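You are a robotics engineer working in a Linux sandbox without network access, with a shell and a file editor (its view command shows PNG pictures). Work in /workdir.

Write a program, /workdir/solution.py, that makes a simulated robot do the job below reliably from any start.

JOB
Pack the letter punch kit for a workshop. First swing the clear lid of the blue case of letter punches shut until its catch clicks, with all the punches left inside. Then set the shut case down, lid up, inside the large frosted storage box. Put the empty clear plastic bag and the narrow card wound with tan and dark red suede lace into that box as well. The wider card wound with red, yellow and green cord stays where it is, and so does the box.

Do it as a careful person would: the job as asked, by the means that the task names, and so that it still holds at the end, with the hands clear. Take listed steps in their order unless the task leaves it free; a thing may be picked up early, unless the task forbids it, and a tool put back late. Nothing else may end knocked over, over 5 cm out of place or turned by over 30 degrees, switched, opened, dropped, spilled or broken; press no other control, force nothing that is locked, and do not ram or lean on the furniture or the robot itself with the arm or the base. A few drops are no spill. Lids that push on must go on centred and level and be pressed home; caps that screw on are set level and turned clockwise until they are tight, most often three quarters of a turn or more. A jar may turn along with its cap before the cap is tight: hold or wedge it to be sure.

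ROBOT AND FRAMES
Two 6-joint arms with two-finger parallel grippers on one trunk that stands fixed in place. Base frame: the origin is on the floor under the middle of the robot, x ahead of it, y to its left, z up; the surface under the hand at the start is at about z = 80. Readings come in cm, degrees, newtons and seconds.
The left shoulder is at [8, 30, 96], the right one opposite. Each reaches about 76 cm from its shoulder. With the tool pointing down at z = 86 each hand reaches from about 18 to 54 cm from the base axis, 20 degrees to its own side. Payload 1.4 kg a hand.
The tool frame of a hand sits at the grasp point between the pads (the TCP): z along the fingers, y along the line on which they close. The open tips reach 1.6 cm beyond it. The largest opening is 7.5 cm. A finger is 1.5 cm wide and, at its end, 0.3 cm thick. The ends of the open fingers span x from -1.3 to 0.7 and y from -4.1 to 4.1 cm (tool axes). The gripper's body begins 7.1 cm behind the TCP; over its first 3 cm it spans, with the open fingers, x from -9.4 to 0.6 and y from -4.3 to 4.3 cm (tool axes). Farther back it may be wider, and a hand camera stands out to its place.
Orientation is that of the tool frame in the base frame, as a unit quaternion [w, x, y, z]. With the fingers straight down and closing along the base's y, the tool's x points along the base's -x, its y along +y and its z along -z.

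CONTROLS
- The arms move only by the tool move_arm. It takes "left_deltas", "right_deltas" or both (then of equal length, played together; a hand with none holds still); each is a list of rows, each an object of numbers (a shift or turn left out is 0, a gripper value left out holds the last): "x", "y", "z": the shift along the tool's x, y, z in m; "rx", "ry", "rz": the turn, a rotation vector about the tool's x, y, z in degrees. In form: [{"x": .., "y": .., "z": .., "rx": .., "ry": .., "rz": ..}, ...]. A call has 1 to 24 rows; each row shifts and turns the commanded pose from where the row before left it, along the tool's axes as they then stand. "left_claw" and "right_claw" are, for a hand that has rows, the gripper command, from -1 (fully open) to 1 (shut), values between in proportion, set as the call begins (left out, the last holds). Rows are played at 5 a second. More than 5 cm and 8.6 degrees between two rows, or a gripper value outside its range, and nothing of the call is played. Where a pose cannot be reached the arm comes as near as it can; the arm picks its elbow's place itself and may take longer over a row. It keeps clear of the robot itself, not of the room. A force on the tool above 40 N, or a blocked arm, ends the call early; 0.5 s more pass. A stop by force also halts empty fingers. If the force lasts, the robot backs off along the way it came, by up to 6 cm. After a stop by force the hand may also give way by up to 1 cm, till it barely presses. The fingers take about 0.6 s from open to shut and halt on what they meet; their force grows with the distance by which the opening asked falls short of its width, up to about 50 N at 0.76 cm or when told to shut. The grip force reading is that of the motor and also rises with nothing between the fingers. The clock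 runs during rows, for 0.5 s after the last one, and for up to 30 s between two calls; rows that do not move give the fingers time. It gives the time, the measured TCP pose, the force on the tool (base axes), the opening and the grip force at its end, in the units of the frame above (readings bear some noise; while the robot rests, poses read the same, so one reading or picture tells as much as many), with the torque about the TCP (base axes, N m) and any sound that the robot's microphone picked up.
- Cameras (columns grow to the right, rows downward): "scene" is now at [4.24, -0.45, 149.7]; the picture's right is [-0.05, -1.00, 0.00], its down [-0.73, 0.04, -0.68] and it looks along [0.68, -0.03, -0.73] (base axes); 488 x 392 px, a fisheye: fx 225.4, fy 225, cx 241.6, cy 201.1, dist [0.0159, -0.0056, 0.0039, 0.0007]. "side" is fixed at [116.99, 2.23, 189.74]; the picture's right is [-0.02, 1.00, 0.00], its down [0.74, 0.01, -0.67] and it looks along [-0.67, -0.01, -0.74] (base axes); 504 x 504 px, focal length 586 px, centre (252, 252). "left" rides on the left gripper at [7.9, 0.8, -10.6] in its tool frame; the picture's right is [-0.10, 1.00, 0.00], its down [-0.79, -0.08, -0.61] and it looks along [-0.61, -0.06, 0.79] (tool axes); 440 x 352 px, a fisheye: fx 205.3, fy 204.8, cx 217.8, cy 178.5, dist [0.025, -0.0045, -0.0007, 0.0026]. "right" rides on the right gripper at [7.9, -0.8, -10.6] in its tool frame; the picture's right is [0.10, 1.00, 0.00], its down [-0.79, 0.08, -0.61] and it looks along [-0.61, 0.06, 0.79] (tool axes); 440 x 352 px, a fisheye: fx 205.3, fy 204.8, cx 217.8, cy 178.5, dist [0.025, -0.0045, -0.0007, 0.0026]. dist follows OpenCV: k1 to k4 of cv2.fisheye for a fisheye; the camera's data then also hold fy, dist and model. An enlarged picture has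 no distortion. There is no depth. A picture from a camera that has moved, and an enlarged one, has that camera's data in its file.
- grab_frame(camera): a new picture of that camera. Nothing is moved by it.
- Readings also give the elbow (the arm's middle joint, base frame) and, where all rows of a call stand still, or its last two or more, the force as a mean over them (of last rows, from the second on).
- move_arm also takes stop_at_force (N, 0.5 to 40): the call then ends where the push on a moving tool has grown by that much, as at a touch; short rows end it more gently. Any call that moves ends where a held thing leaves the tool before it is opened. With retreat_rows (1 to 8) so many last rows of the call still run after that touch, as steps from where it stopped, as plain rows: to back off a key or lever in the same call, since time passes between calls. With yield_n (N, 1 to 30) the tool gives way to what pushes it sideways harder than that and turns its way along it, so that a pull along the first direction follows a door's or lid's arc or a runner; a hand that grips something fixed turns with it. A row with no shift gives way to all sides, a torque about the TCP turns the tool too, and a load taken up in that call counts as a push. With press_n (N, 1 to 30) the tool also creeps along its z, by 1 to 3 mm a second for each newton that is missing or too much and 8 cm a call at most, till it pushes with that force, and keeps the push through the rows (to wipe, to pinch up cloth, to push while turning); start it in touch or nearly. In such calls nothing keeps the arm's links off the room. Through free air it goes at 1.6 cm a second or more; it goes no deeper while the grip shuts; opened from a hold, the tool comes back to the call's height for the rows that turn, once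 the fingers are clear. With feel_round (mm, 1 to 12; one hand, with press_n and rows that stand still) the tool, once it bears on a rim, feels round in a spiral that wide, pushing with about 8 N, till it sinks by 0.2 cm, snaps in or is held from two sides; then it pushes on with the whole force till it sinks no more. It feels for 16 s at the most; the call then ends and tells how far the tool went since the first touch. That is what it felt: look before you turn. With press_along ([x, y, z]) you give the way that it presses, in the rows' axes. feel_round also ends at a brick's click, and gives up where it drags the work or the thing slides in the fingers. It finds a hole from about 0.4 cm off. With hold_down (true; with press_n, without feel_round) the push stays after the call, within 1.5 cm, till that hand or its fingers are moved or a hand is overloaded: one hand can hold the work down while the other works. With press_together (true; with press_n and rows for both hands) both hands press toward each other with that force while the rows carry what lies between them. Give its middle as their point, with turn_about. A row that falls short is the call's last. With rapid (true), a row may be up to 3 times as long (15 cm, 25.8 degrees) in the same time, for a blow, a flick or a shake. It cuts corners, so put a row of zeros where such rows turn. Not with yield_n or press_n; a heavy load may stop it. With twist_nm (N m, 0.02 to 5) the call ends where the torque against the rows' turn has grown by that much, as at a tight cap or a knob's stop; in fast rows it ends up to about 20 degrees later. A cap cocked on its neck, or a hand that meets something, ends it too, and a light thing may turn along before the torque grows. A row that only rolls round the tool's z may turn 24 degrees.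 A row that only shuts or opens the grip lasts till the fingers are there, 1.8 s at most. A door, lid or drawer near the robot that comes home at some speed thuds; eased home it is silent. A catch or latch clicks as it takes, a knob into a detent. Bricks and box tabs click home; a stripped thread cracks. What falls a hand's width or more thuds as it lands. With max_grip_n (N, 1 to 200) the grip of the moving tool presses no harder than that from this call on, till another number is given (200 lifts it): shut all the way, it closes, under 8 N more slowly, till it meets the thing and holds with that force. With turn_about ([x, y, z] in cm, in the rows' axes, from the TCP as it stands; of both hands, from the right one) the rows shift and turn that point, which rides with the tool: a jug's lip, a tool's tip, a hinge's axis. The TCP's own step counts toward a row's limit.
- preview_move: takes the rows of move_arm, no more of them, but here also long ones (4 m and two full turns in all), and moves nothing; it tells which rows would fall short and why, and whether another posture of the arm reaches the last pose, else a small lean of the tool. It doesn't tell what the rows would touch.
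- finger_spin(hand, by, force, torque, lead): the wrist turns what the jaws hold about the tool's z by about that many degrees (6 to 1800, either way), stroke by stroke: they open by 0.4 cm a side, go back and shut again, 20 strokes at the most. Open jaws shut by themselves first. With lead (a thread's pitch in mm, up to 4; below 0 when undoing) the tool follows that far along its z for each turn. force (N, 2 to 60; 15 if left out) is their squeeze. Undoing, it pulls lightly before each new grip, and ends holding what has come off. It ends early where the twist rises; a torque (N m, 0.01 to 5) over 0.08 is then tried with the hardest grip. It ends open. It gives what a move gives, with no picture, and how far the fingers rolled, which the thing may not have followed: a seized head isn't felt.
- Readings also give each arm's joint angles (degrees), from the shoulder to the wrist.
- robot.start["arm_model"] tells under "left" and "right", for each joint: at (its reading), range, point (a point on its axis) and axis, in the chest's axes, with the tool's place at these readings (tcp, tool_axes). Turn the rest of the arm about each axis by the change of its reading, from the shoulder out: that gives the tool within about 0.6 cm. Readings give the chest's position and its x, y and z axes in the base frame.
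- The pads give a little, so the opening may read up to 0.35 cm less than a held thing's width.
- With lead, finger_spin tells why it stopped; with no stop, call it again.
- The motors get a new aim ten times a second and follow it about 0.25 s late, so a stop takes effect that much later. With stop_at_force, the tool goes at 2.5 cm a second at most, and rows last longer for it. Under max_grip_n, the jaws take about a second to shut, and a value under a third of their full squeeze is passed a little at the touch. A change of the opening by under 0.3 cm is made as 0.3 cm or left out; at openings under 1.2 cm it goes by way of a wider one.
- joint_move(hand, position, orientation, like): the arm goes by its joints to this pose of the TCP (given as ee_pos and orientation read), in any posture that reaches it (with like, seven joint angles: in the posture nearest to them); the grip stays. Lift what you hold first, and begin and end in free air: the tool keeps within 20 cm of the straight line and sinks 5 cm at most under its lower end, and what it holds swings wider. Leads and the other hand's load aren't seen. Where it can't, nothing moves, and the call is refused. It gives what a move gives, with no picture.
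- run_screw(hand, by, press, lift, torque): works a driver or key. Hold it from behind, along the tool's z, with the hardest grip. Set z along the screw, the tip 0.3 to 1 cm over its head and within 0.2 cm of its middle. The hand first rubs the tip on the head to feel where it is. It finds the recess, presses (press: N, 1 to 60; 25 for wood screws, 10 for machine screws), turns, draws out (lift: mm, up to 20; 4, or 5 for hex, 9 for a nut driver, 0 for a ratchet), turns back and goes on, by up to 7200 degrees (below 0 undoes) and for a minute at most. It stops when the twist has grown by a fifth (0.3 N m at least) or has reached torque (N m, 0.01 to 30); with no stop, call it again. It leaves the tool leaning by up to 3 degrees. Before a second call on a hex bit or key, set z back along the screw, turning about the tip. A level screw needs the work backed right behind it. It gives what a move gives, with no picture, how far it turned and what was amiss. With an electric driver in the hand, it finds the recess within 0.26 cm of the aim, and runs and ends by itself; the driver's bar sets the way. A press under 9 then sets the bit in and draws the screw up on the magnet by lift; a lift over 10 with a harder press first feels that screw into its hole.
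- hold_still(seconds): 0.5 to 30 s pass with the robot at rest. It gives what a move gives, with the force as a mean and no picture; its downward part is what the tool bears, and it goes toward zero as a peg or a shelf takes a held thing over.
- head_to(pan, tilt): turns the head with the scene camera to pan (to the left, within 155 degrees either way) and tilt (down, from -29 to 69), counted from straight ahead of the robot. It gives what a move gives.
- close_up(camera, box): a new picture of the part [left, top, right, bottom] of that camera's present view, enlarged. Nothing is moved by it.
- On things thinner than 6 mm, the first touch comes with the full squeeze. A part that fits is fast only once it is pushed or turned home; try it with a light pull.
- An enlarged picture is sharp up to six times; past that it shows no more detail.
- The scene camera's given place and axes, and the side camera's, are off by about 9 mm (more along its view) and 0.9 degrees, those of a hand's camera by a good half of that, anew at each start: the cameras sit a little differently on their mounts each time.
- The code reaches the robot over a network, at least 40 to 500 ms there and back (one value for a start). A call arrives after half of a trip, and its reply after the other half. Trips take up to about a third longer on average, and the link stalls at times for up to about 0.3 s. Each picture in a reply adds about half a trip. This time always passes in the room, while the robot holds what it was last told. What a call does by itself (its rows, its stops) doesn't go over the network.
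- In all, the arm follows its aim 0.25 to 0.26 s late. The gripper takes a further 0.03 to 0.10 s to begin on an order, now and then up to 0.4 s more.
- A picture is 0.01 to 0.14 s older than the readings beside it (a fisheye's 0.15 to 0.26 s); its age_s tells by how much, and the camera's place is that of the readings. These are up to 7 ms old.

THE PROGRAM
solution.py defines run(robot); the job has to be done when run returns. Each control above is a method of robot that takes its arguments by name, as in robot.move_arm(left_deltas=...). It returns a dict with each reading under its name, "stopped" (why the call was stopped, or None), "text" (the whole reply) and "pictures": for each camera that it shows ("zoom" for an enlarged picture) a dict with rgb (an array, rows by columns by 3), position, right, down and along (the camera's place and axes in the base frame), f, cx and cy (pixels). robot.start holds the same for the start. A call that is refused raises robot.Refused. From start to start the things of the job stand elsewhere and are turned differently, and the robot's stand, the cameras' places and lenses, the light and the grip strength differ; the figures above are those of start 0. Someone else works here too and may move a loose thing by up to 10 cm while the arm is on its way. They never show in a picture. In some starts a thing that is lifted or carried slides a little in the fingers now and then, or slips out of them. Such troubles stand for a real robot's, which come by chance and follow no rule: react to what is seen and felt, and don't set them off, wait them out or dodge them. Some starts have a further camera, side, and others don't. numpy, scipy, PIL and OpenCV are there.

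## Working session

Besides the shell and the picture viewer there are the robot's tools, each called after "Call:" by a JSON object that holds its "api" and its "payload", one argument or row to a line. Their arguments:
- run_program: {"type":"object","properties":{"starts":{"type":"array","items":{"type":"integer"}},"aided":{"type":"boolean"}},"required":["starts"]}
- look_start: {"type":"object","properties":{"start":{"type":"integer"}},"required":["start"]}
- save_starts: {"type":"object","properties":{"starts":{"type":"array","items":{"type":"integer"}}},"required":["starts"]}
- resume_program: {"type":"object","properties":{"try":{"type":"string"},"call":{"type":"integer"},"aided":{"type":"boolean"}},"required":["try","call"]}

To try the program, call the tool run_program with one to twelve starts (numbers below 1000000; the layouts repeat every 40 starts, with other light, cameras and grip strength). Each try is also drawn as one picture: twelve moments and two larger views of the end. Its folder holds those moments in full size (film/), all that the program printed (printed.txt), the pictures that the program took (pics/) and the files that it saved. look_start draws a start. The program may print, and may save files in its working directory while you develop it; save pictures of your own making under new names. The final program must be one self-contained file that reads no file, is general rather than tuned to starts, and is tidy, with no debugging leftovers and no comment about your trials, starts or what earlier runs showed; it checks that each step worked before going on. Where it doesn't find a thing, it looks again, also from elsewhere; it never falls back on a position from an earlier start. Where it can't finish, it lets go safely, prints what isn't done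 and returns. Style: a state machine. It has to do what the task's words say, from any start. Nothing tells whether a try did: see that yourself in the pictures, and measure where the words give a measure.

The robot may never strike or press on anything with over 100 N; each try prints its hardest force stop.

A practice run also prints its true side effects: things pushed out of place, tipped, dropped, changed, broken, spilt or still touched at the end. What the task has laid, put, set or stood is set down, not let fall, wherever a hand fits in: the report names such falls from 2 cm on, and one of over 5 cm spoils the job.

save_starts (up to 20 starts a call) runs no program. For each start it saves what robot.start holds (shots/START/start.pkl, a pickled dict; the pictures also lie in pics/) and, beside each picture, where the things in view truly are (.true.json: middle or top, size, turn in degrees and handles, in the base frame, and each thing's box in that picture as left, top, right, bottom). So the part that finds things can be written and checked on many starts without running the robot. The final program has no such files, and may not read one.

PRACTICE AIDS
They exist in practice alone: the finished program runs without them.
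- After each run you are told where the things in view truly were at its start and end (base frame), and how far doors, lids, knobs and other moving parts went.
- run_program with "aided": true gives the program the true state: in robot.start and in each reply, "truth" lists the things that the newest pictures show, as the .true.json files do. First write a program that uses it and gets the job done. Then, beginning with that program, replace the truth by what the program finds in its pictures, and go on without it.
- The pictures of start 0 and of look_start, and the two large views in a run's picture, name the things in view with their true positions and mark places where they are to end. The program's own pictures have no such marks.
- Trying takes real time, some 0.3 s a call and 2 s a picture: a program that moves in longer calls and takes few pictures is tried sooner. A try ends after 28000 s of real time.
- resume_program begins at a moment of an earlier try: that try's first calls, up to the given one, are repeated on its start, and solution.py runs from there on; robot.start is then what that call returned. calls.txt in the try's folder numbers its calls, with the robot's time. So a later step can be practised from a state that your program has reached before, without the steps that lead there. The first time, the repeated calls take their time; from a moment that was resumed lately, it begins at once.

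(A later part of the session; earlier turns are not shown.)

```bash
cd /workdir/dev; cat src/g_job.py
```

```text
# ---------------------------------------------------------------- the job

class State(Enum):
    PREPARE = auto()
    SURVEY = auto()
    SEARCH = auto()
    DECIDE = auto()
    SHUT_LID = auto()
    PLAN = auto()
    SIGHT_BOX = auto()
    APPROACH = auto()
    ALIGN = auto()
    GRASP = auto()
    LIFT = auto()
    CARRY = auto()
    SET_DOWN = auto()
    RELEASE = auto()
    RECOVER = auto()
    GIVE_UP = auto()
    DONE = auto()


SURVEY_HEAD = dict(pan=0, tilt=60)
OTHER_HEADS = (dict(pan=30, tilt=55), dict(pan=-30, tilt=55), dict(pan=0, tilt=48))
MOST_TRIES = 12
MOST_REGRASPS = 3
MOST_REFUSALS = 5

# Sideways offsets for the attempts to get the open fingers down on both sides of a thing.
ENTRY_OFFSETS = (0.0, -0.12, 0.12, -0.24, 0.24, 0.0)
ENTRY_TOLERANCE = 0.1


class Job:
    """A state machine: each state is a method that does one step, checks it and names the next state."""

    def __init__(self, robot):
        self.link = Link(robot)
        self.hands = [Hand(self.link, "left"), Hand(self.link, "right")]
        self.eyes = Eyes(self.link, self.hands)
        self.planner = Planner(self.hands)
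        self.bench = Bench()
        self.last_box = None
        self.latched = False
        self.released = {}  # where each thing was set down, in the box's frame
        self.packed = {}    # where each thing was then seen, in the box's frame
        self.tries = Counter()
        self.transfer = None

    def run(self):
        state = State.PREPARE
        while state is not State.DONE:
            try:
                state = self.step(state)
            except self.link.robot.Refused as refusal:
                print("The robot refused a call:", refusal)
                if state is State.GIVE_UP:
                    break
                state = State.GIVE_UP if self.out_of_tries("call", MOST_REFUSALS) else State.RECOVER
        self.report()

    def step(self, state):
        return getattr(self, state.name.lower())()

    def report(self):
        missing = ["the lid is not latched"] * (not self.latched)
        missing += [f"the {kind.name} was not seen in the box" for kind in KINDS if kind not in self.packed]
        print("Not done: " + "; ".join(missing) if missing else "The kit is packed.")

    def out_of_tries(self, step, most=MOST_TRIES):
        self.tries[step] += 1
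        return self.tries[step] > most

    def grasp_failed(self):
        self.planner.failed.append(self.transfer)
        return State.RECOVER

    def unseen(self):
        return [kind for kind in KINDS if kind not in self.bench.things and kind not in self.packed]

    def prepare(self):
        for hand in self.hands:
            hand.grip(7.5)
            hand.park()
            self.eyes.on[hand].calibrate()
        self.link.call("head_to", **SURVEY_HEAD)
        return State.SURVEY

    def survey(self):
        for hand in self.hands:
            hand.park()
        self.last_box, self.bench = self.bench.box or self.last_box, Bench()
        self.eyes.survey(self.eyes.scene, self.bench, self.last_box, self.released)
        return State.SEARCH if self.bench.box is None or self.unseen() else State.DECIDE

    def other_views(self):
        for head in OTHER_HEADS:
            self.link.call("head_to", **head)
            yield self.eyes.scene
        for hand in self.hands if self.bench.box is not None else ():
            hand.grip(7.5)
            for bearing in (-35 * hand.sign, 20 * hand.sign):
                hand.travel(Pose(hand.tucked(bearing).p + 8 * UP, tool_axes(bearing, 15)))
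                yield self.eyes.on[hand]
            hand.park()

    def search(self):
        """Look for what the survey missed, with the head turned and from the hands."""
        for camera in self.other_views():
            self.eyes.survey(camera, self.bench, self.last_box, self.released)
            if self.bench.box is not None and not self.unseen():
                break
        self.link.call("head_to", **SURVEY_HEAD)
        for hand in self.hands:
            hand.park()
        return State.GIVE_UP if self.bench.box is None else State.DECIDE

    def decide(self):
        """Note what has been seen in the box, and choose the next step of the job."""
        bench = self.bench
        if CASE in bench.things and CASE not in self.packed and not bench.lid_down:
            self.latched = False
        for kind in KINDS:
            hidden = kind not in bench.things or (kind is CASE and not bench.in_box(bench.things[kind]))
            if hidden and kind in self.packed:
                bench.things[kind] = bench.box @ self.packed[kind]
            elif kind in bench.things and kind in self.released and bench.in_box(bench.things[kind]):
                self.packed[kind] = bench.box.inverse() @ bench.things[kind]
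            else:
                self.packed.pop(kind, None)
        if set(self.packed) == {CASE} and abs(self.packed[CASE].p[1]) < 4.6 and not self.out_of_tries("room", 2):
            del self.packed[CASE]  # it leaves too little room beside it
        if self.latched and len(self.packed) == len(KINDS):
            return State.DONE
        if not self.latched:
            on_table = CASE in bench.things and not bench.in_box(bench.things[CASE])
            return State.SHUT_LID if on_table else State.GIVE_UP
        return State.PLAN

    def shut_lid(self):
        """Draw the lid forward with the shut fingertips and press its front down till the catch clicks."""
        if self.out_of_tries("lid"):
            return State.GIVE_UP
        case, lid_down = self.bench.things[CASE], self.bench.lid_down
        hand, way = self.planner.lid_sweep(case, lid_down)
        hand.grip(7.5)
        hand.travel(hand.overlook(case([1.0, 0.0, 3.0]), way[0].R))
        seen = self.eyes.from_hand(hand, CASE, case, SHUT_CASE if lid_down else OPEN_CASE, False)
        if seen is None:
            return State.SURVEY
        way = [Pose((levelled(seen, hand.pose.p) @ case.inverse())(pose.p), pose.R) for pose in way]
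        hand.grip(0.0)
        clicks = self.link.clicks
        if hand.come_down(way[0].moved(6 * UP), 2.5) and hand.lower(way[0].p) < 3.0 and hand.follow(way, speed=1.2):
            for depth in (2.4, 1.0, 1.0, 1.0):
                if not hand.follow([hand.aim.moved(-depth * UP)], speed=0.5, still=1) or self.link.clicks > clicks:
                    break
        self.latched = self.link.clicks > clicks
        return State.SURVEY

    def plan(self):
        """Plan for the next thing. One that has dropped into the box is taken up again and set down properly."""
        bench, kind = self.bench, next(kind for kind in KINDS if kind not in self.packed)
        if kind not in bench.things:
            return State.GIVE_UP
        self.released.pop(kind, None)
        dropped_in = bench.in_box(bench.things[kind])
        self.transfer = None if self.out_of_tries(kind) else self.planner.plan(bench, kind)
        if self.transfer is None and dropped_in:
            print(f"The {kind.name} seems to lie in the box, but could not be set down anew.")
            self.released[kind] = bench.box.inverse() @ bench.things[kind]
            return State.DECIDE
        if self.transfer is None:
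            return State.GIVE_UP
        if kind is BAG and not dropped_in:
            self.eyes.without_bag = self.eyes.scene.whole()
            self.eyes.bag_was_near += [place.p for place in (self.transfer.source, self.transfer.target)
                                       if not bench.in_box(place)]
        self.transfer.hand.grip(7.5)
        return State.SIGHT_BOX if self.transfer.into_box else State.APPROACH

    def sight_box(self):
        """Look at the box with the hand that will go into it, to have the target in that arm's own terms."""
        transfer, hand = self.transfer, self.transfer.hand
        hand.travel(self.planner.box_view(hand, self.bench.box, transfer.release_pose()))
        box = self.eyes.box_from_hand(hand, self.bench.box)
        if box is not None:
            transfer.shift = box @ self.bench.box.inverse()
        return State.APPROACH

    def entry_pose(self, clearance):
        """The tool's pose with the fingertips so far above the place where they are to pass the thing's top."""
        transfer = self.transfer
        tips = np.r_[transfer.grasp(FINGERTIP)[:2], transfer.kind.height] + ENTRY_OFFSETS[transfer.attempts] * X
        R = transfer.seen.R @ transfer.grasp.R
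        return Pose(transfer.seen(tips) + clearance * UP - R @ FINGERTIP, R)

    def look_at_thing(self, near):
        """Update the thing's pose from the hand. The clear bag only shows from well above, against bare wood."""
        transfer = self.transfer
        if transfer.kind is BAG and (near or self.bench.in_box(transfer.source)):
            return True
        look = SHUT_CASE if transfer.kind is CASE else LACE_CARD
        seen = self.eyes.from_hand(transfer.hand, transfer.kind, transfer.seen, look, near)
        transfer.seen = seen or transfer.seen
        return seen is not None

    def approach(self):
        transfer, kind, hand = self.transfer, self.transfer.kind, self.transfer.hand
        transfer.seen = transfer.source
        if transfer.shift is not None and self.bench.in_box(transfer.source):
            transfer.seen = transfer.shift @ transfer.source
        hand.travel(hand.overlook(transfer.seen(kind.height * UP), transfer.seen.R @ transfer.grasp.R))
        if not self.look_at_thing(False):
            return self.grasp_failed()
        if transfer.shift is None:
            transfer.shift = Pose(levelled(transfer.seen, hand.pose.p).p - transfer.source.p)
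        return State.ALIGN if hand.come_down(self.entry_pose(kind.looks[0]), 2.5) else self.grasp_failed()

    def align(self):
        """Come down step by step, steering the fingertips by a look at each step."""
        transfer, hand, looks = self.transfer, self.transfer.hand, self.transfer.kind.looks
        for step, clearance in enumerate(looks):
            if not self.look_at_thing(True):
                return self.grasp_failed()
            goal = self.entry_pose(looks[min(step + 1, len(looks) - 1)])
            miss = goal(FINGERTIP) - hand.pose(FINGERTIP)
            note("align", clearance, miss @ goal.R[:, 1], miss, rotvec(goal.R @ hand.pose.R.T))
            if step == len(looks) - 1 or (clearance < 1.0 and abs(miss @ goal.R[:, 1]) < ENTRY_TOLERANCE):
                break
            if not (hand.nudge(goal) if step == 0 else hand.creep(miss)):
                return self.grasp_failed()
        return State.GRASP

    def grasp(self):
        transfer, kind, hand = self.transfer, self.transfer.kind, self.transfer.hand
        depth = kind.height - transfer.grasp(FINGERTIP)[2]
        goal = self.entry_pose(-depth)(FINGERTIP) - hand.pose.R @ FINGERTIP
        if hand.lower(goal) > (1.0 if kind is CARD else 1.6):
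            transfer.attempts += 1
            if transfer.attempts == len(ENTRY_OFFSETS):
                return self.grasp_failed()
            hand.creep((self.entry_pose(kind.looks[0]).p[2] - hand.aim.p[2] + 0.5) * UP)
            return State.ALIGN
        hand.grip(0.0, kind.force)
        if not kind.widths[0] < hand.width < kind.widths[1]:
            hand.grip(7.5)
            return self.grasp_failed()
        grasp = transfer.seen.inverse() @ hand.pose
        transfer.grasp = Pose(np.r_[0.0, grasp.p[1:]], transfer.grasp.R)
        note("grasped", grasp.p)
        return State.LIFT

    def check_grasp(self):
        """Allow for the case having slid or turned in the fingers."""
        transfer = self.transfer
        if transfer.kind is CASE:
            seen = self.eyes.case_in_hand(transfer.hand, transfer.grasp)
            transfer.grasp = self.planner.regripped(self.bench, transfer, seen)

    def lift(self):
        """Lift the thing straight up. A case that has slid toward the fingertips is put back and gripped anew."""
        transfer, kind, hand = self.transfer, self.transfer.kind, self.transfer.hand
        width, depth = hand.width, transfer.grasp.p[2]
        if not (hand.rise(kind.carry_z + kind.sag, speed=2.0) and hand.rise(kind.carry_z - hand.lag) and hand.loaded):
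            return State.RECOVER
        self.check_grasp()
        slid = kind is CASE and (hand.width < width - 0.15 or transfer.grasp.p[2] > depth + 1.2)
        if slid and not self.out_of_tries("regrasp", MOST_REGRASPS):
            transfer.turn_back()
        return State.CARRY

    def carry(self):
        transfer, kind, hand = self.transfer, self.transfer.kind, self.transfer.hand
        above = hand.column(transfer.release_pose().moved((3.0 + kind.sag) * UP), hand.aim.p[2])[-1]
        if not (hand.follow(hand.swing(hand.aim, above), speed=3.0, still=1) and hand.loaded):
            return State.RECOVER
        if transfer.into_box and self.eyes.box_moved(self.bench.box):
            return State.RECOVER
        self.check_grasp()
        return State.SET_DOWN

    def set_down(self):
        """Go down clear of the box's end wall, close up to it, and sink till the thing stands."""
        transfer, kind, hand = self.transfer, self.transfer.kind, self.transfer.hand
        goal = transfer.release_pose()
        inward = np.zeros(3)
        if kind is CASE and transfer.into_box:
            inward = (self.bench.box.p - transfer.target.p) * [1, 1, 0]
            inward *= 2.0 / np.linalg.norm(inward)
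        start = goal.moved(inward + (3.5 + max(kind.sag, -hand.lag)) * UP)
        if not (hand.come_down(start, 1.5) and hand.nudge(goal.moved(inward + 2.5 * UP)) and hand.loaded):
            return State.RECOVER
        self.check_grasp()
        goal = transfer.release_pose()
        if not (hand.nudge(goal.moved(1.6 * UP), 0.6) and hand.nudge(goal.moved(1.2 * UP), 0.6) and hand.loaded):
            return State.RECOVER
        if kind is BAG:
            hand.lower(goal.p)
        else:
            hand.touch_down(goal.p[2] - 2.0)
        note("set down", hand.pose.p - goal.p)
        return State.RELEASE if hand.pose.p[2] < goal.p[2] + 2.2 else self.grasp_failed()

    def release(self):
        transfer, kind, hand = self.transfer, self.transfer.kind, self.transfer.hand
        if hand.lag > 0.5:
            hand.creep((hand.lag - 0.3) * UP)
        hand.grip(kind.release)
        if self.bench.in_box(transfer.target):
            self.released[kind] = self.bench.box.inverse() @ transfer.target
        elif not transfer.putting_back:
            self.planner.relayed.add(kind)
        hand.follow([hand.aim.moved((kind.height - kind.grip_z + FINGERTIP[2] + 1.8) * UP)], speed=1.0)
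        return State.SURVEY

    def holding(self):
        self.link.call("hold_still", seconds=1.0)
        return self.transfer is not None and self.transfer.hand.loaded

    def recover(self):
        """Put a held thing back where it came from, or failing that straight down; then start afresh."""
        transfer = self.transfer
        if not self.holding():
            for hand in self.hands:
                if hand.shut:
                    hand.grip(4.0)
            return State.SURVEY
        if not transfer.putting_back:
            transfer.turn_back()
            return State.LIFT
        transfer.hand.touch_down(TABLE_Z + transfer.kind.grip_z)
        return State.RELEASE

    def give_up(self):
        if self.holding():
            self.transfer.hand.touch_down(TABLE_Z + self.transfer.kind.grip_z)
            self.release()
        for hand in self.hands:
            hand.park()
        return State.DONE


def run(robot):
    Job(robot).run()
```

```bash
cd /workdir/dev; cat src/a_geometry.py src/b_arm.py
```

```text
from collections import Counter
from dataclasses import dataclass, field, replace
from enum import Enum, auto

import cv2
import numpy as np
from scipy import ndimage, optimize
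from scipy.spatial.transform import Rotation

# All lengths are in cm and all angles in degrees, in the base frame unless said otherwise.
TABLE_Z = 80.0
TRAVEL_Z = 96.0
BENCH_LOW, BENCH_HIGH = (20.0, -70.0), (66.0, 70.0)
UP = np.array([0.0, 0.0, 1.0])
FINGERS_DOWN = np.diag([-1.0, 1.0, -1.0])
FINGERTIP = np.array([0.0, 0.0, 1.6])
MOST_DROOP = 6.0


# ---------------------------------------------------------------- geometry

def rot(vector):
    return Rotation.from_rotvec(vector, degrees=True).as_matrix()


def rotvec(matrix):
    return Rotation.from_matrix(matrix).as_rotvec(degrees=True)


def heading(yaw):
    return np.array([np.cos(np.radians(yaw)), np.sin(np.radians(yaw)), 0.0])


def azimuth(vector):
    return float(np.degrees(np.arctan2(vector[1], vector[0])))


def wrap(angle, period=360.0):
    return (angle + period / 2) % period - period / 2


def outside(points, half):
    """Signed distance from a rectangle round the origin, measured along its axes."""
    return (np.abs(points[..., :2]) - half).max(-1)


def tool_axes(yaw, tilt=0.0):
    """Fingers down with the hand camera facing along yaw, then tipped forward by tilt."""
    return rot(yaw * UP) @ rot([0.0, -tilt, 0.0]) @ FINGERS_DOWN


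@dataclass
class Pose:
    p: np.ndarray
    R: np.ndarray = field(default_factory=lambda: np.eye(3))

    @staticmethod
    def flat(x, y, z, yaw):
        return Pose(np.array([x, y, z], float), rot(yaw * UP))

    @property
    def yaw(self):
        return azimuth(self.R[:, 0])

    @property
    def slope(self):
        return float(np.degrees(np.arccos(np.clip(self.R[2, 2], -1, 1))))

    def __call__(self, points):
        return np.asarray(points, float) @ self.R.T + self.p

    def __matmul__(self, other):
        return Pose(self(other.p), self.R @ other.R)

    def inverse(self):
        return Pose(-self.R.T @ self.p, self.R.T)

    def moved(self, shift, turn=(0.0, 0.0, 0.0)):
        return Pose(self.p + shift, rot(turn) @ self.R)

    def toward(self, other, share):
        return self.moved(share * (other.p - self.p), share * rotvec(other.R @ self.R.T))


# ---------------------------------------------------------------- arms

class Kinematics:
    """A base turn, three parallel pitch joints, a side swing and a roll."""

    def __init__(self, model, chest):
        used = [i for i, axis in enumerate(model["axis"]) if any(axis)]
        self.at = np.array(model["at"])[used]
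        self.low, self.high = np.array(model["range"])[used].T
        self.points = np.array(model["point"])[used] + chest
        self.axes = np.array(model["axis"])[used]
        self.axes /= np.linalg.norm(self.axes, axis=1, keepdims=True)
        self.tool = Pose(np.array(model["tcp"]) + chest,
                         Rotation.from_matrix(np.array(model["tool_axes"]).T).as_matrix())
        self.base = self.points[0]
        wrist = self.points[5] + self.axes[5] * ((self.points[4] - self.points[5]) @ self.axes[5])
        self.wrist = self.tool.inverse()(wrist)
        bearing, hand, swing, roll, centre = self._split(self.tool.p, self.tool.R)
        outward = heading(np.degrees(bearing))
        shoulder, elbow, joint = [(q - self.base) @ outward + 1j * q[2] for q in self.points[1:4]]
        self.shoulder = shoulder
        self.lengths = np.abs([elbow - shoulder, joint - elbow, centre - joint])
        self.signs = np.sign([self.axes[0, 2], 1, 1, 1, self.axes[4] @ outward,
                              self.axes[5] @ self.tool.R[:, 2]])
        self.offsets = self.at - self.signs * self._angles(self.tool.p, self.tool.R)

    def _split(self, p, R):
        wrist = p + R @ self.wrist - self.base * [1, 1, 0]
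        bearing = np.arctan2(wrist[..., 1], wrist[..., 0])
        c, s = np.cos(bearing)[..., None], np.sin(bearing)[..., None]
        out, side = c * R[..., 0, :] + s * R[..., 1, :], c * R[..., 1, :] - s * R[..., 0, :]
        hand = np.arctan2(R[..., 2, 2], out[..., 2])
        hand = np.where(hand > np.pi / 2, hand - 2 * np.pi, hand)
        centre = np.hypot(wrist[..., 0], wrist[..., 1]) + 1j * wrist[..., 2]
        return bearing, hand, np.arcsin(np.clip(side[..., 2], -1, 1)), np.arctan2(side[..., 0], side[..., 1]), centre

    def _angles(self, p, R):
        bearing, hand, swing, roll, centre = self._split(p, R)
        upper, fore, last = self.lengths
        span = centre - last * np.exp(1j * hand) - self.shoulder
        cosine = (np.abs(span) ** 2 - upper ** 2 - fore ** 2) / (2 * upper * fore)
        bend = np.arccos(np.clip(cosine, -1, 1))
        lift = np.angle(span) + np.arctan2(fore * np.sin(bend), upper + fore * np.cos(bend))
        return np.degrees(np.stack([bearing, -lift, bend, lift - bend - hand, swing, roll], -1))

    def joints(self, p, R):
        return self.offsets + self.signs * self._angles(p, R)

    def margin(self, p, R):
        """Degrees that the joint nearest to a limit has left; the way to a stretched elbow counts alike."""
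        angles = self._angles(p, R)
        joints = self.offsets + self.signs * angles
        upper, fore, _ = self.lengths
        slack = upper + fore - np.abs(upper + fore * np.exp(1j * np.radians(angles[..., 2])))
        return np.minimum(np.minimum(joints - self.low, self.high - joints).min(-1), 2.5 * slack - 2)

    def pose(self, joints):
        chain = Pose(np.zeros(3))
        for axis, point, angle in zip(self.axes, self.points, joints - self.at):
            turn = rot(axis * angle)
            chain = chain @ Pose(point - turn @ point, turn)
        return chain @ self.tool

    def leaned(self, pose, angle):
        """The pose with the fingers tipped away from the arm's base."""
        return pose.moved(0.0, angle * heading(azimuth(pose.p - self.base) - 90))

    def least_lean(self, pose, room):
        """The smallest lean that leaves the joints so much room, or else the best one."""
        angles = np.arange(-30.0, 61.0)
        turns = rot(angles[:, None] * heading(azimuth(pose.p - self.base) - 90))
        return angles[np.argmax(np.minimum(self.margin(pose.p, turns @ pose.R), room) - 0.03 * np.abs(angles))]

    def within_reach(self, pose):
        """The pose, rolled and leaned no more than it takes to keep the joints off their limits."""
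        roll = self.joints(pose.p, pose.R)[5]
        excess = roll - np.clip(roll, self.low[5] + 3, self.high[5] - 3)
        pose = Pose(pose.p, pose.R @ rot(-self.signs[5] * excess * UP))
        return self.leaned(pose, self.least_lean(pose, 1.5))


class Link:
    """The robot's controls together with the latest readings."""

    def __init__(self, robot):
        self.robot = robot
        self.readings = robot.start
        self.clicks = 0

    def call(self, control, **arguments):
        reply = getattr(self.robot, control)(**arguments)
        if "clock" in reply:
            self.readings = reply
            self.clicks += any(line.startswith("heard") and "click" in line
                               for line in reply["text"].splitlines())
        return reply

    def picture(self, camera, box=None):
        if box is None:
            return Picture.read(self.call("grab_frame", camera=camera)["pictures"][camera])
        return Picture.read(self.call("close_up", camera=camera, box=box)["pictures"]["zoom"])


class Hand:
    """An arm, with its aim: the commanded pose, which the soft arm follows only roughly."""

    def __init__(self, link, side):
        self.link, self.side = link, side
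        self.sign = 1 if side == "left" else -1
        self.arm = Kinematics(link.readings["arm_model"][side], np.array(link.readings["chest position"]))
        self.aim = self.pose
        self.droop = np.zeros((2, 3))
        self.parked = False
        self.shut = False
        self.settled = True

    @property
    def pose(self):
        w, x, y, z = self.link.readings[self.side + "_orientation"]
        return Pose(np.array(self.link.readings[self.side + "_ee_pos"]),
                    Rotation.from_quat([x, y, z, w]).as_matrix())

    @property
    def width(self):
        return self.link.readings[self.side + "_width"]

    @property
    def loaded(self):
        return self.shut and self.width > 0.05 and self.link.readings[self.side + "_finger_force"] > 2.0

    def overlook(self, point, R):
        """A pose at travelling height, facing as R does, from which the camera looks steeply down on a point."""
        yaw = azimuth(np.cross(R[:, 1], UP))
        down = Pose(point - 2 * heading(yaw), tool_axes(yaw))
        options = []
        for lean in range(-30, 60, 3):
            R = self.arm.leaned(down, lean).R
            pose = Pose(down.p + R[:, 2] * (TRAVEL_Z - point[2]) / R[2, 2], R)
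            options.append((min(self.arm.margin(pose.p, R), 6.0) - 0.03 * abs(lean), pose))
        return max(options, key=lambda option: option[0])[1]

    def tucked(self, bearing):
        """A pose close to the shoulder, in which the arm can turn without sweeping the bench."""
        return Pose(self.arm.base * [1, 1, 0] + 24 * heading(bearing) + 99 * UP, tool_axes(bearing))

    def _play(self, poses, still, **options):
        rows, way = [], [self.aim, *poses]
        for step in (a.inverse() @ b for a, b in zip(way, poses)):
            rows.append(dict(zip(("x", "y", "z", "rx", "ry", "rz"), map(float, [*step.p / 100, *rotvec(step.R)]))))
        reply = self.link.call("move_arm", **{self.side + "_deltas": rows + [{}] * still}, **options)
        finished = not reply["stopped"] and "out of reach" not in reply["text"]
        self.aim = way[-1] if finished else self.pose
        self.settled = False
        return finished

    def settle(self):
        """Wait till the arm has stopped swaying."""
        for _ in range(8):
            if not self.settled:
                before = self.pose.p
                self.link.call("hold_still", seconds=0.6)
                self.settled = np.linalg.norm(self.pose.p - before) < 0.08
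        self.settled = True

    def follow(self, poses, speed=4.0, still=0, **options):
        """Go through the poses, easing in and out; speed is in cm a row. False if stopped."""
        way = [self.aim, *map(self.arm.within_reach, poses)]
        bends = np.abs(np.diff([self.arm.joints(pose.p, pose.R)[1:3] for pose in way], axis=0)).max(1)
        costs = [max(np.linalg.norm(b.p - a.p) / speed, bend / (1.3 * speed),
                     np.linalg.norm(rotvec(b.R @ a.R.T)) / min(7.5, 3.5 * speed), 1e-6)
                 for a, b, bend in zip(way, way[1:], bends)]
        marks = np.r_[0.0, np.cumsum(costs)]
        calls = int(np.ceil(marks[-1] / 18))
        count = int(np.ceil(marks[-1] / calls + 1.6))
        pace = np.minimum(1.0, 0.4 * np.minimum(np.arange(1, count + 1), np.arange(count, 0, -1)))
        for call in range(calls):
            places = np.interp((call + np.cumsum(pace) / pace.sum()) * marks[-1] / calls, marks, range(len(way)))
            legs = np.minimum(places.astype(int), len(way) - 2)
            steps = [way[i].toward(way[i + 1], place - i) for i, place in zip(legs, places)]
            if not self._play(steps, still, **options):
                return False
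        return True

    def grip(self, opening, force=200):
        claw = float(np.clip(1 - opening / 3.75, -1, 1))
        self._play([], 6, **{self.side + "_claw": claw, "max_grip_n": force})
        self.shut = opening == 0

    def column(self, start, height):
        """Poses straight up from start, leaning just as much as the reach needs."""
        poses, lean = [], 0.0
        for z in np.linspace(start.p[2], height, int(abs(height - start.p[2]) / 1.5) + 2)[1:]:
            pose = Pose(np.r_[start.p[:2], z], start.R)
            lean = max(lean, self.arm.least_lean(pose, 4.0), key=abs)
            poses.append(self.arm.leaned(pose, lean))
        return poses

    def rise(self, height, **options):
        return self.aim.p[2] > height - 0.3 or self.follow(self.column(self.aim, height), **options)

    def swing(self, start, goal):
        """Poses from start to goal by the joints, never sagging between the two."""
        first, last = (self.arm.joints(pose.p, pose.R) for pose in (start, goal))
        poses = []
        for share in np.linspace(0, 1, 12)[1:-1]:
            pose = self.arm.pose(first + share * (last - first))
            pose.p[2] = start.p[2] + share * (goal.p[2] - start.p[2])
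            poses.append(pose)
        return poses + [goal]

    def corner(self, pose):
        """The tucked pose by way of which the hand goes between its parking place and a pose over the bench."""
        return self.tucked(min(self.sign * azimuth(pose.p - self.arm.base), 30.0) * self.sign)

    def travel(self, *goals):
        """Go through poses at travelling height."""
        if not self.rise(TRAVEL_Z, speed=2.5):
            return False
        way = [self.aim, *([self.corner(goals[0])] if self.parked else []), *goals]
        self.parked = False
        return self.follow([pose for a, b in zip(way, way[1:]) for pose in self.swing(a, b)], still=1)

    def come_down(self, goal, speed):
        """Go on at the present height till over the goal, and from there straight down to it."""
        column = self.column(goal, self.aim.p[2])
        return self.follow(self.swing(self.aim, column[-1]) + column[-2::-1] + [goal], speed=speed, still=1)

    def park(self):
        """Fold the arm away beside the robot. There it hardly droops, so its pose also tells its aim."""
        for _ in range(3):
            if not self.parked:
                self.parked = self.travel(self.corner(self.aim), self.tucked(95.0 * self.sign))
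                self.parked &= bool(np.linalg.norm(self.pose.p - self.aim.p) < 5.0)
                self.aim = self.pose

    def creep(self, shift):
        return self.follow([self.aim.moved(shift)], speed=1.2, still=1)

    def nudge(self, goal, gain=1.0):
        """Go to goal, allowing for a running mean of how far the soft arm rests from its aim."""
        pose = self.pose
        self.droop += gain * (np.array([pose.p - self.aim.p, rotvec(pose.R @ self.aim.R.T)]) - self.droop)
        self.droop = np.clip(self.droop, -MOST_DROOP, MOST_DROOP)
        return self.follow([goal.moved(*-self.droop)], speed=1.5, still=1)

    @property
    def lag(self):
        """How far the hand stands above its aim: it grows as the hand comes to bear on something."""
        return self.pose.p[2] - self.aim.p[2]

    def lower(self, goal):
        """Sink to a point in short steps, or till the hand comes to bear; gives the height that is left."""
        free = max(self.lag, 0.0)
        for _ in range(int((self.pose.p[2] - goal[2]) / 1.1) + 3):
            miss = goal - self.pose.p
            if miss[2] > -0.25 or self.lag > free + 1.3:
                break
            if not self.creep(np.r_[0.5 * miss[:2], max(miss[2], -1.1)]):
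                break
        return self.pose.p[2] - goal[2]

    def touch_down(self, lowest):
        """Sink till the hand stands still and bears a little on what is under it, but not below lowest."""
        while self.pose.p[2] > lowest:
            before = self.pose.p[2]
            if not self.creep(-0.7 * UP) or self.lag > (0.9 if before - self.pose.p[2] < 0.2 else 2.2):
                break
```

```bash
cd /workdir/dev; cat src/c_picture.py src/d_things.py
```

```text
# ---------------------------------------------------------------- pictures

@dataclass
class Picture:
    rgb: np.ndarray
    camera: Pose
    focal: np.ndarray
    centre: np.ndarray
    fisheye: list

    @staticmethod
    def read(data):
        axes = Rotation.from_matrix(np.array([data["right"], data["down"], data["along"]]).T).as_matrix()
        return Picture(data["rgb"].astype(np.float32), Pose(np.array(data["position"]), axes),
                       np.array([data["f"], data.get("fy", data["f"])]), np.array([data["cx"], data["cy"]]),
                       data["dist"] if data.get("model") == "fisheye" else None)

    def project(self, points):
        local = self.camera.inverse()(points)
        if self.fisheye is None:
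            return self.centre + self.focal * local[..., :2] / np.maximum(local[..., 2:], 1e-3)
        radius = np.maximum(np.linalg.norm(local[..., :2], axis=-1, keepdims=True), 1e-9)
        angle = np.minimum(np.arctan2(radius, local[..., 2:]), 1.5)
        bent = angle * np.polyval([*self.fisheye[::-1], 1.0], angle ** 2)
        return self.centre + self.focal * local[..., :2] * bent / radius

    def sample(self, points):
        """Colours at a two-dimensional array of points; not a number outside the picture."""
        pixels = self.project(points).astype(np.float32)
        return cv2.remap(self.rgb, pixels, None, cv2.INTER_LINEAR, borderValue=(np.nan,) * 4)

    def blurred(self, sigma):
        return replace(self, rgb=cv2.GaussianBlur(self.rgb, (0, 0), sigma))


def polyline(corners, spacing=1.2):
    corners = np.array(corners, float)
    return np.vstack([np.linspace(a, b, int(np.linalg.norm(b - a) / spacing) + 2)
                      for a, b in zip(corners, corners[1:])])


def edge(start, end, bright, spacing=0.4):
    """Points along a straight edge, each with the direction to its bright side and that of the edge."""
    points = polyline([start, end], spacing)
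    along = (points[-1] - points[0]) / np.linalg.norm(points[-1] - points[0])
    normal = bright - along * (along @ bright)
    return np.stack(np.broadcast_arrays(points, normal / np.linalg.norm(normal), along), 1)


def fit_edges(picture, pose, edges, tone, reaches, doubt, smear=0.0):
    """Move a model's edges onto those of the picture; gives the pose and the share of points that agree.

    tone turns colours into brightness, reaches are the search widths of the rounds, doubt is how far
    the pose may be off in three shifts and three turns, and smear averages along the edges.
    """
    points, normals, tangents = edges.transpose(1, 0, 2)
    doubt, change = np.array(doubt, float), np.zeros(6)

    def moved(amounts):
        return pose.moved(amounts[:3] * doubt[:3], amounts[3:] * doubt[3:])

    for reach in reaches:
        now = moved(change)
        offsets = np.linspace(-reach, reach, 33)
        lines = points[:, None] + offsets[:, None] * normals[:, None]
        profile = np.mean([tone(picture.sample(now(lines + shift * tangents[:, None])))
                           for shift in np.linspace(-smear, smear, 7 if smear else 1)], axis=0)
        slope = np.nan_to_num(ndimage.gaussian_filter1d(profile, 1.5, axis=1, order=1, mode="nearest"))
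        peak = np.maximum(slope - 0.6 * slope.max(1, keepdims=True), 0) ** 2
        peak *= np.abs(np.arange(33) - slope.argmax(1)[:, None]) <= 3
        found = peak @ offsets / np.maximum(peak.sum(1), 1e-12)
        strength = np.clip(slope.max(1) / (np.percentile(slope.max(1), 60) + 1e-9), 0, 1)
        target = picture.project(now(points + found[:, None] * normals))
        along = picture.project(now(points + 0.05 * tangents)) - picture.project(now(points))
        across = along[:, ::-1] * [1, -1] / (np.linalg.norm(along, axis=1, keepdims=True) + 1e-9)
        scale = np.abs(((picture.project(now(points + normals * reach / 6))
                         - picture.project(now(points))) * across).sum(1)) + 0.2

        def misses(amounts):
            return ((picture.project(moved(amounts)(points)) - target) * across).sum(1) / scale

        weight = strength
        for _ in range(4):
            change = optimize.least_squares(lambda amounts: np.r_[weight * misses(amounts), amounts], change,
                                            method="lm", max_nfev=30).x
            weight = strength / np.sqrt(1 + misses(change) ** 2) ** 1.5
    return moved(change), float(np.mean((np.abs(misses(change)) < 1.5) & (strength > 0.25)))


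def tones(rgb):
    """Brightness and two measures of hue; a colour cast only adds a constant to each."""
    r, g, b = np.moveaxis(np.log(np.asarray(rgb, np.float32) + 20), -1, 0)
    return np.stack([(r + g + b) / 3, r - b, 2 * (r - g)], -1)


def grid(low, high, cell, z):
    x, y = np.meshgrid(*(np.arange(a, b + cell / 2, cell) for a, b in zip(low[:2], high[:2])), indexing="ij")
    return np.stack([x, y, np.full_like(x, z)], -1)


def top_view(picture, points):
    """The tones of a picture at a grid of points, smoothed to the grid's cell."""
    middle = points[len(points) // 2, points.shape[1] // 2]
    cell = picture.focal[0] * np.linalg.norm(points[1, 0] - points[0, 0]) / np.linalg.norm(middle - picture.camera.p)
    return tones(picture.blurred(0.4 * cell).sample(points))


def peaks(scores, spacing, count):
    """The best cells of a stack of score maps, each the best of its neighbourhood, with their layers."""
    best, layers = np.max(scores, 0), np.argmax(scores, 0)
    cells = np.argwhere(best == ndimage.maximum_filter(best, spacing))
    cells = cells[np.argsort(-best[tuple(cells.T)])[:count]]
    return [(tuple(cell), layers[tuple(cell)]) for cell in cells]


class Look:
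    """A thing seen from above, made of level patches (x0, x1, y0, y1, z, colour); later ones cover earlier."""

    def __init__(self, *patches):
        bounds = np.array([patch[:4] for patch in patches])
        points = grid(bounds[:, ::2].min(0) + 0.1, bounds[:, 1::2].max(0), 0.2, np.nan).reshape(-1, 3)
        colours = np.zeros_like(points)
        for x0, x1, y0, y1, z, colour in patches:
            covered = ((points[:, :2] >= (x0, y0)) & (points[:, :2] < (x1, y1))).all(1)
            points[covered, 2], colours[covered] = z, colour
        used = np.isfinite(points[:, 2])
        self.points, self.tones = points[used], tones(colours[used])
        self.tones -= self.tones.mean(0)
        self.z = float(np.median(self.points[:, 2]))

    def search(self, picture, low, high, floor, yaws=range(0, 360, 8), count=1):
        """The places between two corners that are most like the thing, each the best of its neighbourhood."""
        cell = 0.5
        reach = int(np.linalg.norm(self.points[:, :2], axis=1).max() / cell) + 8
        points = grid(np.subtract(low[:2], reach * cell), np.add(high[:2], reach * cell), cell, floor + self.z)
        image = top_view(picture, points)
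        image = np.nan_to_num(image - np.nanmedian(image, axis=(0, 1)))
        ray = points.mean((0, 1)) - picture.camera.p
        scores = []
        for yaw in yaws:
            turned = self.points @ rot(yaw * UP).T
            flat = turned[:, :2] - (turned[:, 2:] - self.z) * np.clip(ray[:2] / ray[2], -1, 1)
            cells = tuple(np.clip(np.round(flat / cell).astype(int) + reach, 0, 2 * reach).T)
            weight, pattern = np.zeros((2 * reach + 1,) * 2), np.zeros((2 * reach + 1,) * 2 + (3,))
            np.add.at(weight, cells, 1.0)
            np.add.at(pattern, cells, self.tones)
            agree = sum(cv2.filter2D(image[..., i], -1, pattern[..., i]) for i in range(3))
            spread = (cv2.filter2D((image ** 2).sum(-1), -1, weight)
                      - (cv2.filter2D(image, -1, weight) ** 2).sum(-1) / weight.sum())
            scores.append(self.correlation(agree, spread)[reach:-reach, reach:-reach])
        points = points[reach:-reach, reach:-reach]
        return [Pose.flat(*points[place][:2], floor, yaws[turn]) for place, turn in peaks(scores, 16, count)]

    def correlation(self, agree, spread):
        power = (self.tones ** 2).sum()
        return agree / np.sqrt((np.maximum(spread, 0) + 0.05 * power) * power)

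    def refine(self, picture, pose):
        """The correlation and the pose after shifting and turning it in its own plane to fit best."""
        smooth = picture.blurred(0.15 * picture.focal[0] / np.linalg.norm(pose.p - picture.camera.p))

        def moved(change):
            return pose @ Pose.flat(change[0], change[1], 0.0, 8 * change[2])

        def misfit(change):
            seen = tones(smooth.sample(moved(change)(self.points)[None]))[0]
            seen = np.nan_to_num(seen - np.nan_to_num(seen).sum(0) / max(np.isfinite(seen[:, 0]).sum(), 1))
            return -self.correlation((seen * self.tones).sum(), (seen ** 2).sum())

        fit = climb(misfit, 3, 0.5)
        return -float(fit.fun), moved(fit.x)


def climb(misfit, count, step):
    return optimize.minimize(misfit, np.zeros(count), method="Nelder-Mead", options=dict(
        initial_simplex=step * (np.vstack([np.zeros(count), np.eye(count)]) - 0.25), xatol=0.02, fatol=1e-3))


# ---------------------------------------------------------------- what the things look like

WOOD = (200, 160, 105)
PALENESS = np.float32([0.2, 1.0, 0.0])  # the mix of tones in which the wood's grain cancels
X, Y = np.eye(3)[:2]

# The case: x points to its hinge, and the label on its shut lid has a white part and a dark band.
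LID_TOP = 5.65
LABEL_X, LABEL_Y = (-3.26, 1.19, 3.13), (-4.45, 7.37)
LABEL_MIDDLE = np.array([0.0, np.mean(LABEL_Y), LID_TOP])
SHUT_CASE = Look((-3.0, 3.0, -7.6, 0.0, 4.6, (65, 65, 62)), (3.0, 4.4, -4.0, 7.0, LID_TOP, WOOD),
                 (*LABEL_X[:2], *LABEL_Y, LID_TOP, (240, 230, 200)), (*LABEL_X[1:], *LABEL_Y, LID_TOP, (55, 53, 48)))
OPEN_CASE = Look((-6.0, 5.0, -10.0, 10.0, 1.8, WOOD), (-4.0, 3.6, -8.4, 8.4, 1.8, (55, 58, 60)),
                 (6.7, 8.2, -4.4, 7.3, 9.0, (240, 230, 200)))
LABEL_EDGES = np.vstack(
    [edge((x, LABEL_Y[0] + 0.4, LID_TOP), (x, LABEL_Y[1] - 0.4, LID_TOP), bright)
     for x, bright in zip(LABEL_X, (X, -X, X))]
    + [edge((LABEL_X[0] + 0.3, y, LID_TOP), (LABEL_X[1] - 0.3, y, LID_TOP), bright, 0.2)
       for y, bright in zip(LABEL_Y, (Y, -Y))])

# The narrow card: dark red, tan and black lace, then a grey tab with a pale label toward its y.
LACE_CARD = Look((-4.2, 4.2, -6.4, 6.4, 1.4, WOOD), (-2.9, 2.9, -5.3, 5.3, 1.2, (80, 76, 60)),
                 (-1.3, 1.7, 1.2, 3.9, 1.2, (170, 160, 130)), (-3.0, 3.0, -4.9, -3.0, 2.1, (85, 45, 35)),
                 (-3.0, 3.0, -3.0, -0.7, 2.2, (165, 120, 75)), (-3.0, 3.0, -0.7, 0.8, 2.1, (65, 55, 42)))

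# The outline of the open fingers as a hand camera sees them, in the tool frame.
FINGER_EDGES = np.vstack([part for side in (1, -1) for part in (
    edge((0.6, side * 4.13, 1.2), (0.6, side * 4.54, -1.0), side * Y, 0.2),
    edge((0.6, side * 4.54, -1.0), (0.6, side * 5.38, -3.0), side * Y, 0.2),
    edge((-1.16, side * 3.75, 0.8), (-3.07, side * 3.75, -2.0), -side * Y, 0.2),
    edge((0.6, side * 3.8, 1.65), (0.6, side * 3.98, 1.65), UP, 0.03))])


def warmth(rgb):
    return np.log(np.maximum(2 * rgb[..., 0] - rgb[..., 2], 1) + 8)


def whiteness(rgb):
    return np.sqrt(rgb @ np.float32([0.2, 0.2, 0.6]))


def label_pose(picture, case):
    """The pose of the shut case in all six freedoms, and the share of the label's edges that is seen."""
    edges = LABEL_EDGES - [LABEL_MIDDLE, np.zeros(3), np.zeros(3)]
    pose, agreement = fit_edges(picture, case @ Pose(LABEL_MIDDLE), edges, whiteness,
                                (1.0, 0.7, 0.4, 0.2, 0.15), (1, 1, 1, 4, 4, 4))
    return agreement, pose @ Pose(-LABEL_MIDDLE)


class BoxOutline:
    """The frosted box in a picture: its rim and its bottom edge are faint pale lines with a small step across."""

    RIM = np.array([8.78, 16.5, 10.35])
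    BOTTOM = np.array([8.1, 15.7, 0.15])

    def __init__(self, picture, near, width):
        self.width = width
        self.stretch = min(int(np.ceil(5 / width ** 2)), 20)
        blur = 0.25 * width * picture.focal[0] / np.linalg.norm(near - picture.camera.p)
        self.picture = replace(picture, rgb=tones(picture.rgb)).blurred(max(blur, 0.6))
        rows = []
        for loop in (self.BOTTOM, self.RIM):
            for across, along, stretches in ((0, 1, 3), (1, 0, 2)):
                for side in (1, -1):
                    for share in np.linspace(-1, 1, stretches * self.stretch):
                        place = np.ones(3)
                        place[across], place[along] = side, share * (1 - 2 / self.BOTTOM[along])
                        rows.append((loop * place, side * np.eye(3)[across]))
        self.lines = np.array(rows).transpose(1, 0, 2)

    def scores(self, places, R):
        offsets, outward = self.lines @ R.T
        points = places[:, None] + offsets
        inner, middle, outer = (self.picture.sample(points + k * self.width * outward) for k in (-1, 0, 1))
        step, ridge = inner - outer, (inner + outer) / 2 - middle
        faint = np.exp(-(step[..., 0] / 0.4) ** 2 - (step[..., 1] / 0.25) ** 2)

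        def by_stretch(evidence):
            return np.nan_to_num(np.tanh(evidence) * faint).reshape(len(places), -1, self.stretch).mean(-1)

        return (by_stretch(ridge @ PALENESS / 0.03) + 0.5 * np.abs(by_stretch(step @ PALENESS / 0.06))
                + 0.25 * np.abs(by_stretch(step[..., 0] / 0.1))).mean(-1)

    def search(self, low, high, turns, spacing, count):
        points = grid(low, high, self.width, TABLE_Z)
        scores = [self.scores(points.reshape(-1, 3), R).reshape(points.shape[:2]) for R in turns]
        return [Pose(points[cell], turns[turn]) for cell, turn in peaks(scores, spacing, count)]

    def refine(self, pose, tilts):
        """The score and the pose that fits best; the distance, and the slope if tilts, are left free."""
        ray = pose.p + 3 * UP - self.picture.camera.p

        def moved(change):
            turn = np.r_[change[4:] if tilts else (0, 0), change[3]]
            return pose.moved(np.r_[change[:2], 0] + 1.5 * change[2] * ray / ray[2], 4 * turn)

        def misfit(change):
            return 0.005 * (change[2:] ** 2).sum() - self.scores(moved(change).p[None], moved(change).R)[0]

        fit = climb(misfit, 6 if tilts else 4, 0.6)
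        return -float(fit.fun), moved(fit.x)


def find_bag(picture, low, high, floor, allowed=None):
    """The score and place of the patch that is paler, but not much brighter or darker, than all around it."""
    cell, reach = 0.5, 20
    points = grid(np.subtract(low[:2], reach * cell), np.add(high[:2], reach * cell), cell, floor + 1.5)
    image = top_view(picture, points)
    core = ndimage.median_filter(np.nan_to_num(image, nan=9.0), (9, 9, 1))
    ring = [np.round(18.5 * heading(yaw)[:2]).astype(int) for yaw in range(0, 360, 15)]
    around = np.array([np.roll(image, -offset, (0, 1)) for offset in ring])
    darker, paler, _ = np.moveaxis(around - core, -1, 0)
    votes = np.nan_to_num(np.tanh(paler / 0.08) * np.exp(-(darker / 0.25) ** 2 - (paler / 0.5) ** 4))
    scores = ndimage.gaussian_filter(votes.mean(0), 1.5)
    if allowed is not None:
        scores *= allowed(points)
    (cell, _), = peaks([scores[reach:-reach, reach:-reach]], 5, 1)
    cell = tuple(np.add(cell, reach))
    contrast = np.nan_to_num(np.nanmedian(paler[(..., *cell)]))
    alike = (np.abs(image - core[cell])[..., :2] < (0.25, max(0.5 * contrast, 0.02))).all(-1)
    place = points[cell]
    for _ in range(4):
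        patch = alike & (np.linalg.norm(points - place, axis=-1) < 7.5)
        place = points[patch].mean(0) if patch.any() else place
    return float(scores[cell]), Pose.flat(*place[:2], floor, 0.0)


def find_new_film(before, after, box):
    """How much paler a patch of the box's floor has become between two pictures, and its place."""
    points = box(grid(-BOX_INNER_FLOOR, BOX_INNER_FLOOR, 0.5, 2.0))
    paler = (top_view(before, points) - top_view(after, points))[..., 1]
    scores = ndimage.median_filter(np.nan_to_num(paler - np.median(np.nan_to_num(paler))), 9)[4:-4, 4:-4]
    place = points[4:-4, 4:-4][scores >= scores.max() - 0.5 * abs(scores.max())].mean(0)
    return float(scores.max()), Pose.flat(*place[:2], TABLE_Z + BOX_FLOOR_Z, 0.0)


def bare_top(picture, things):
    """A test of whether points lie well inside the wood of the table, bare but for the given things."""
    cell = 0.5
    points = grid(BENCH_LOW, BENCH_HIGH, cell, TABLE_Z)
    image = top_view(picture, points)
    wood = np.nanmedian(image[(np.abs(points[..., :2] - (42, 10)) < (9, 30)).all(-1)], axis=0)
    bare = (np.abs(image - wood) < (0.25, 0.11, 0.12)).all(-1)
    rays = picture.camera.p - points
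    for kind, pose in things.items():
        for height in (0.0, kind.height):
            bare |= outside(pose.inverse()(points + height * rays / rays[..., 2:]), kind.half) < 1.5
    room = cell * ndimage.distance_transform_edt(ndimage.binary_closing(bare, iterations=2))

    def is_bare(places):
        return ndimage.map_coordinates(room, ((places[:, :2] - BENCH_LOW) / cell).T, order=0) > 2.0

    return is_bare
```

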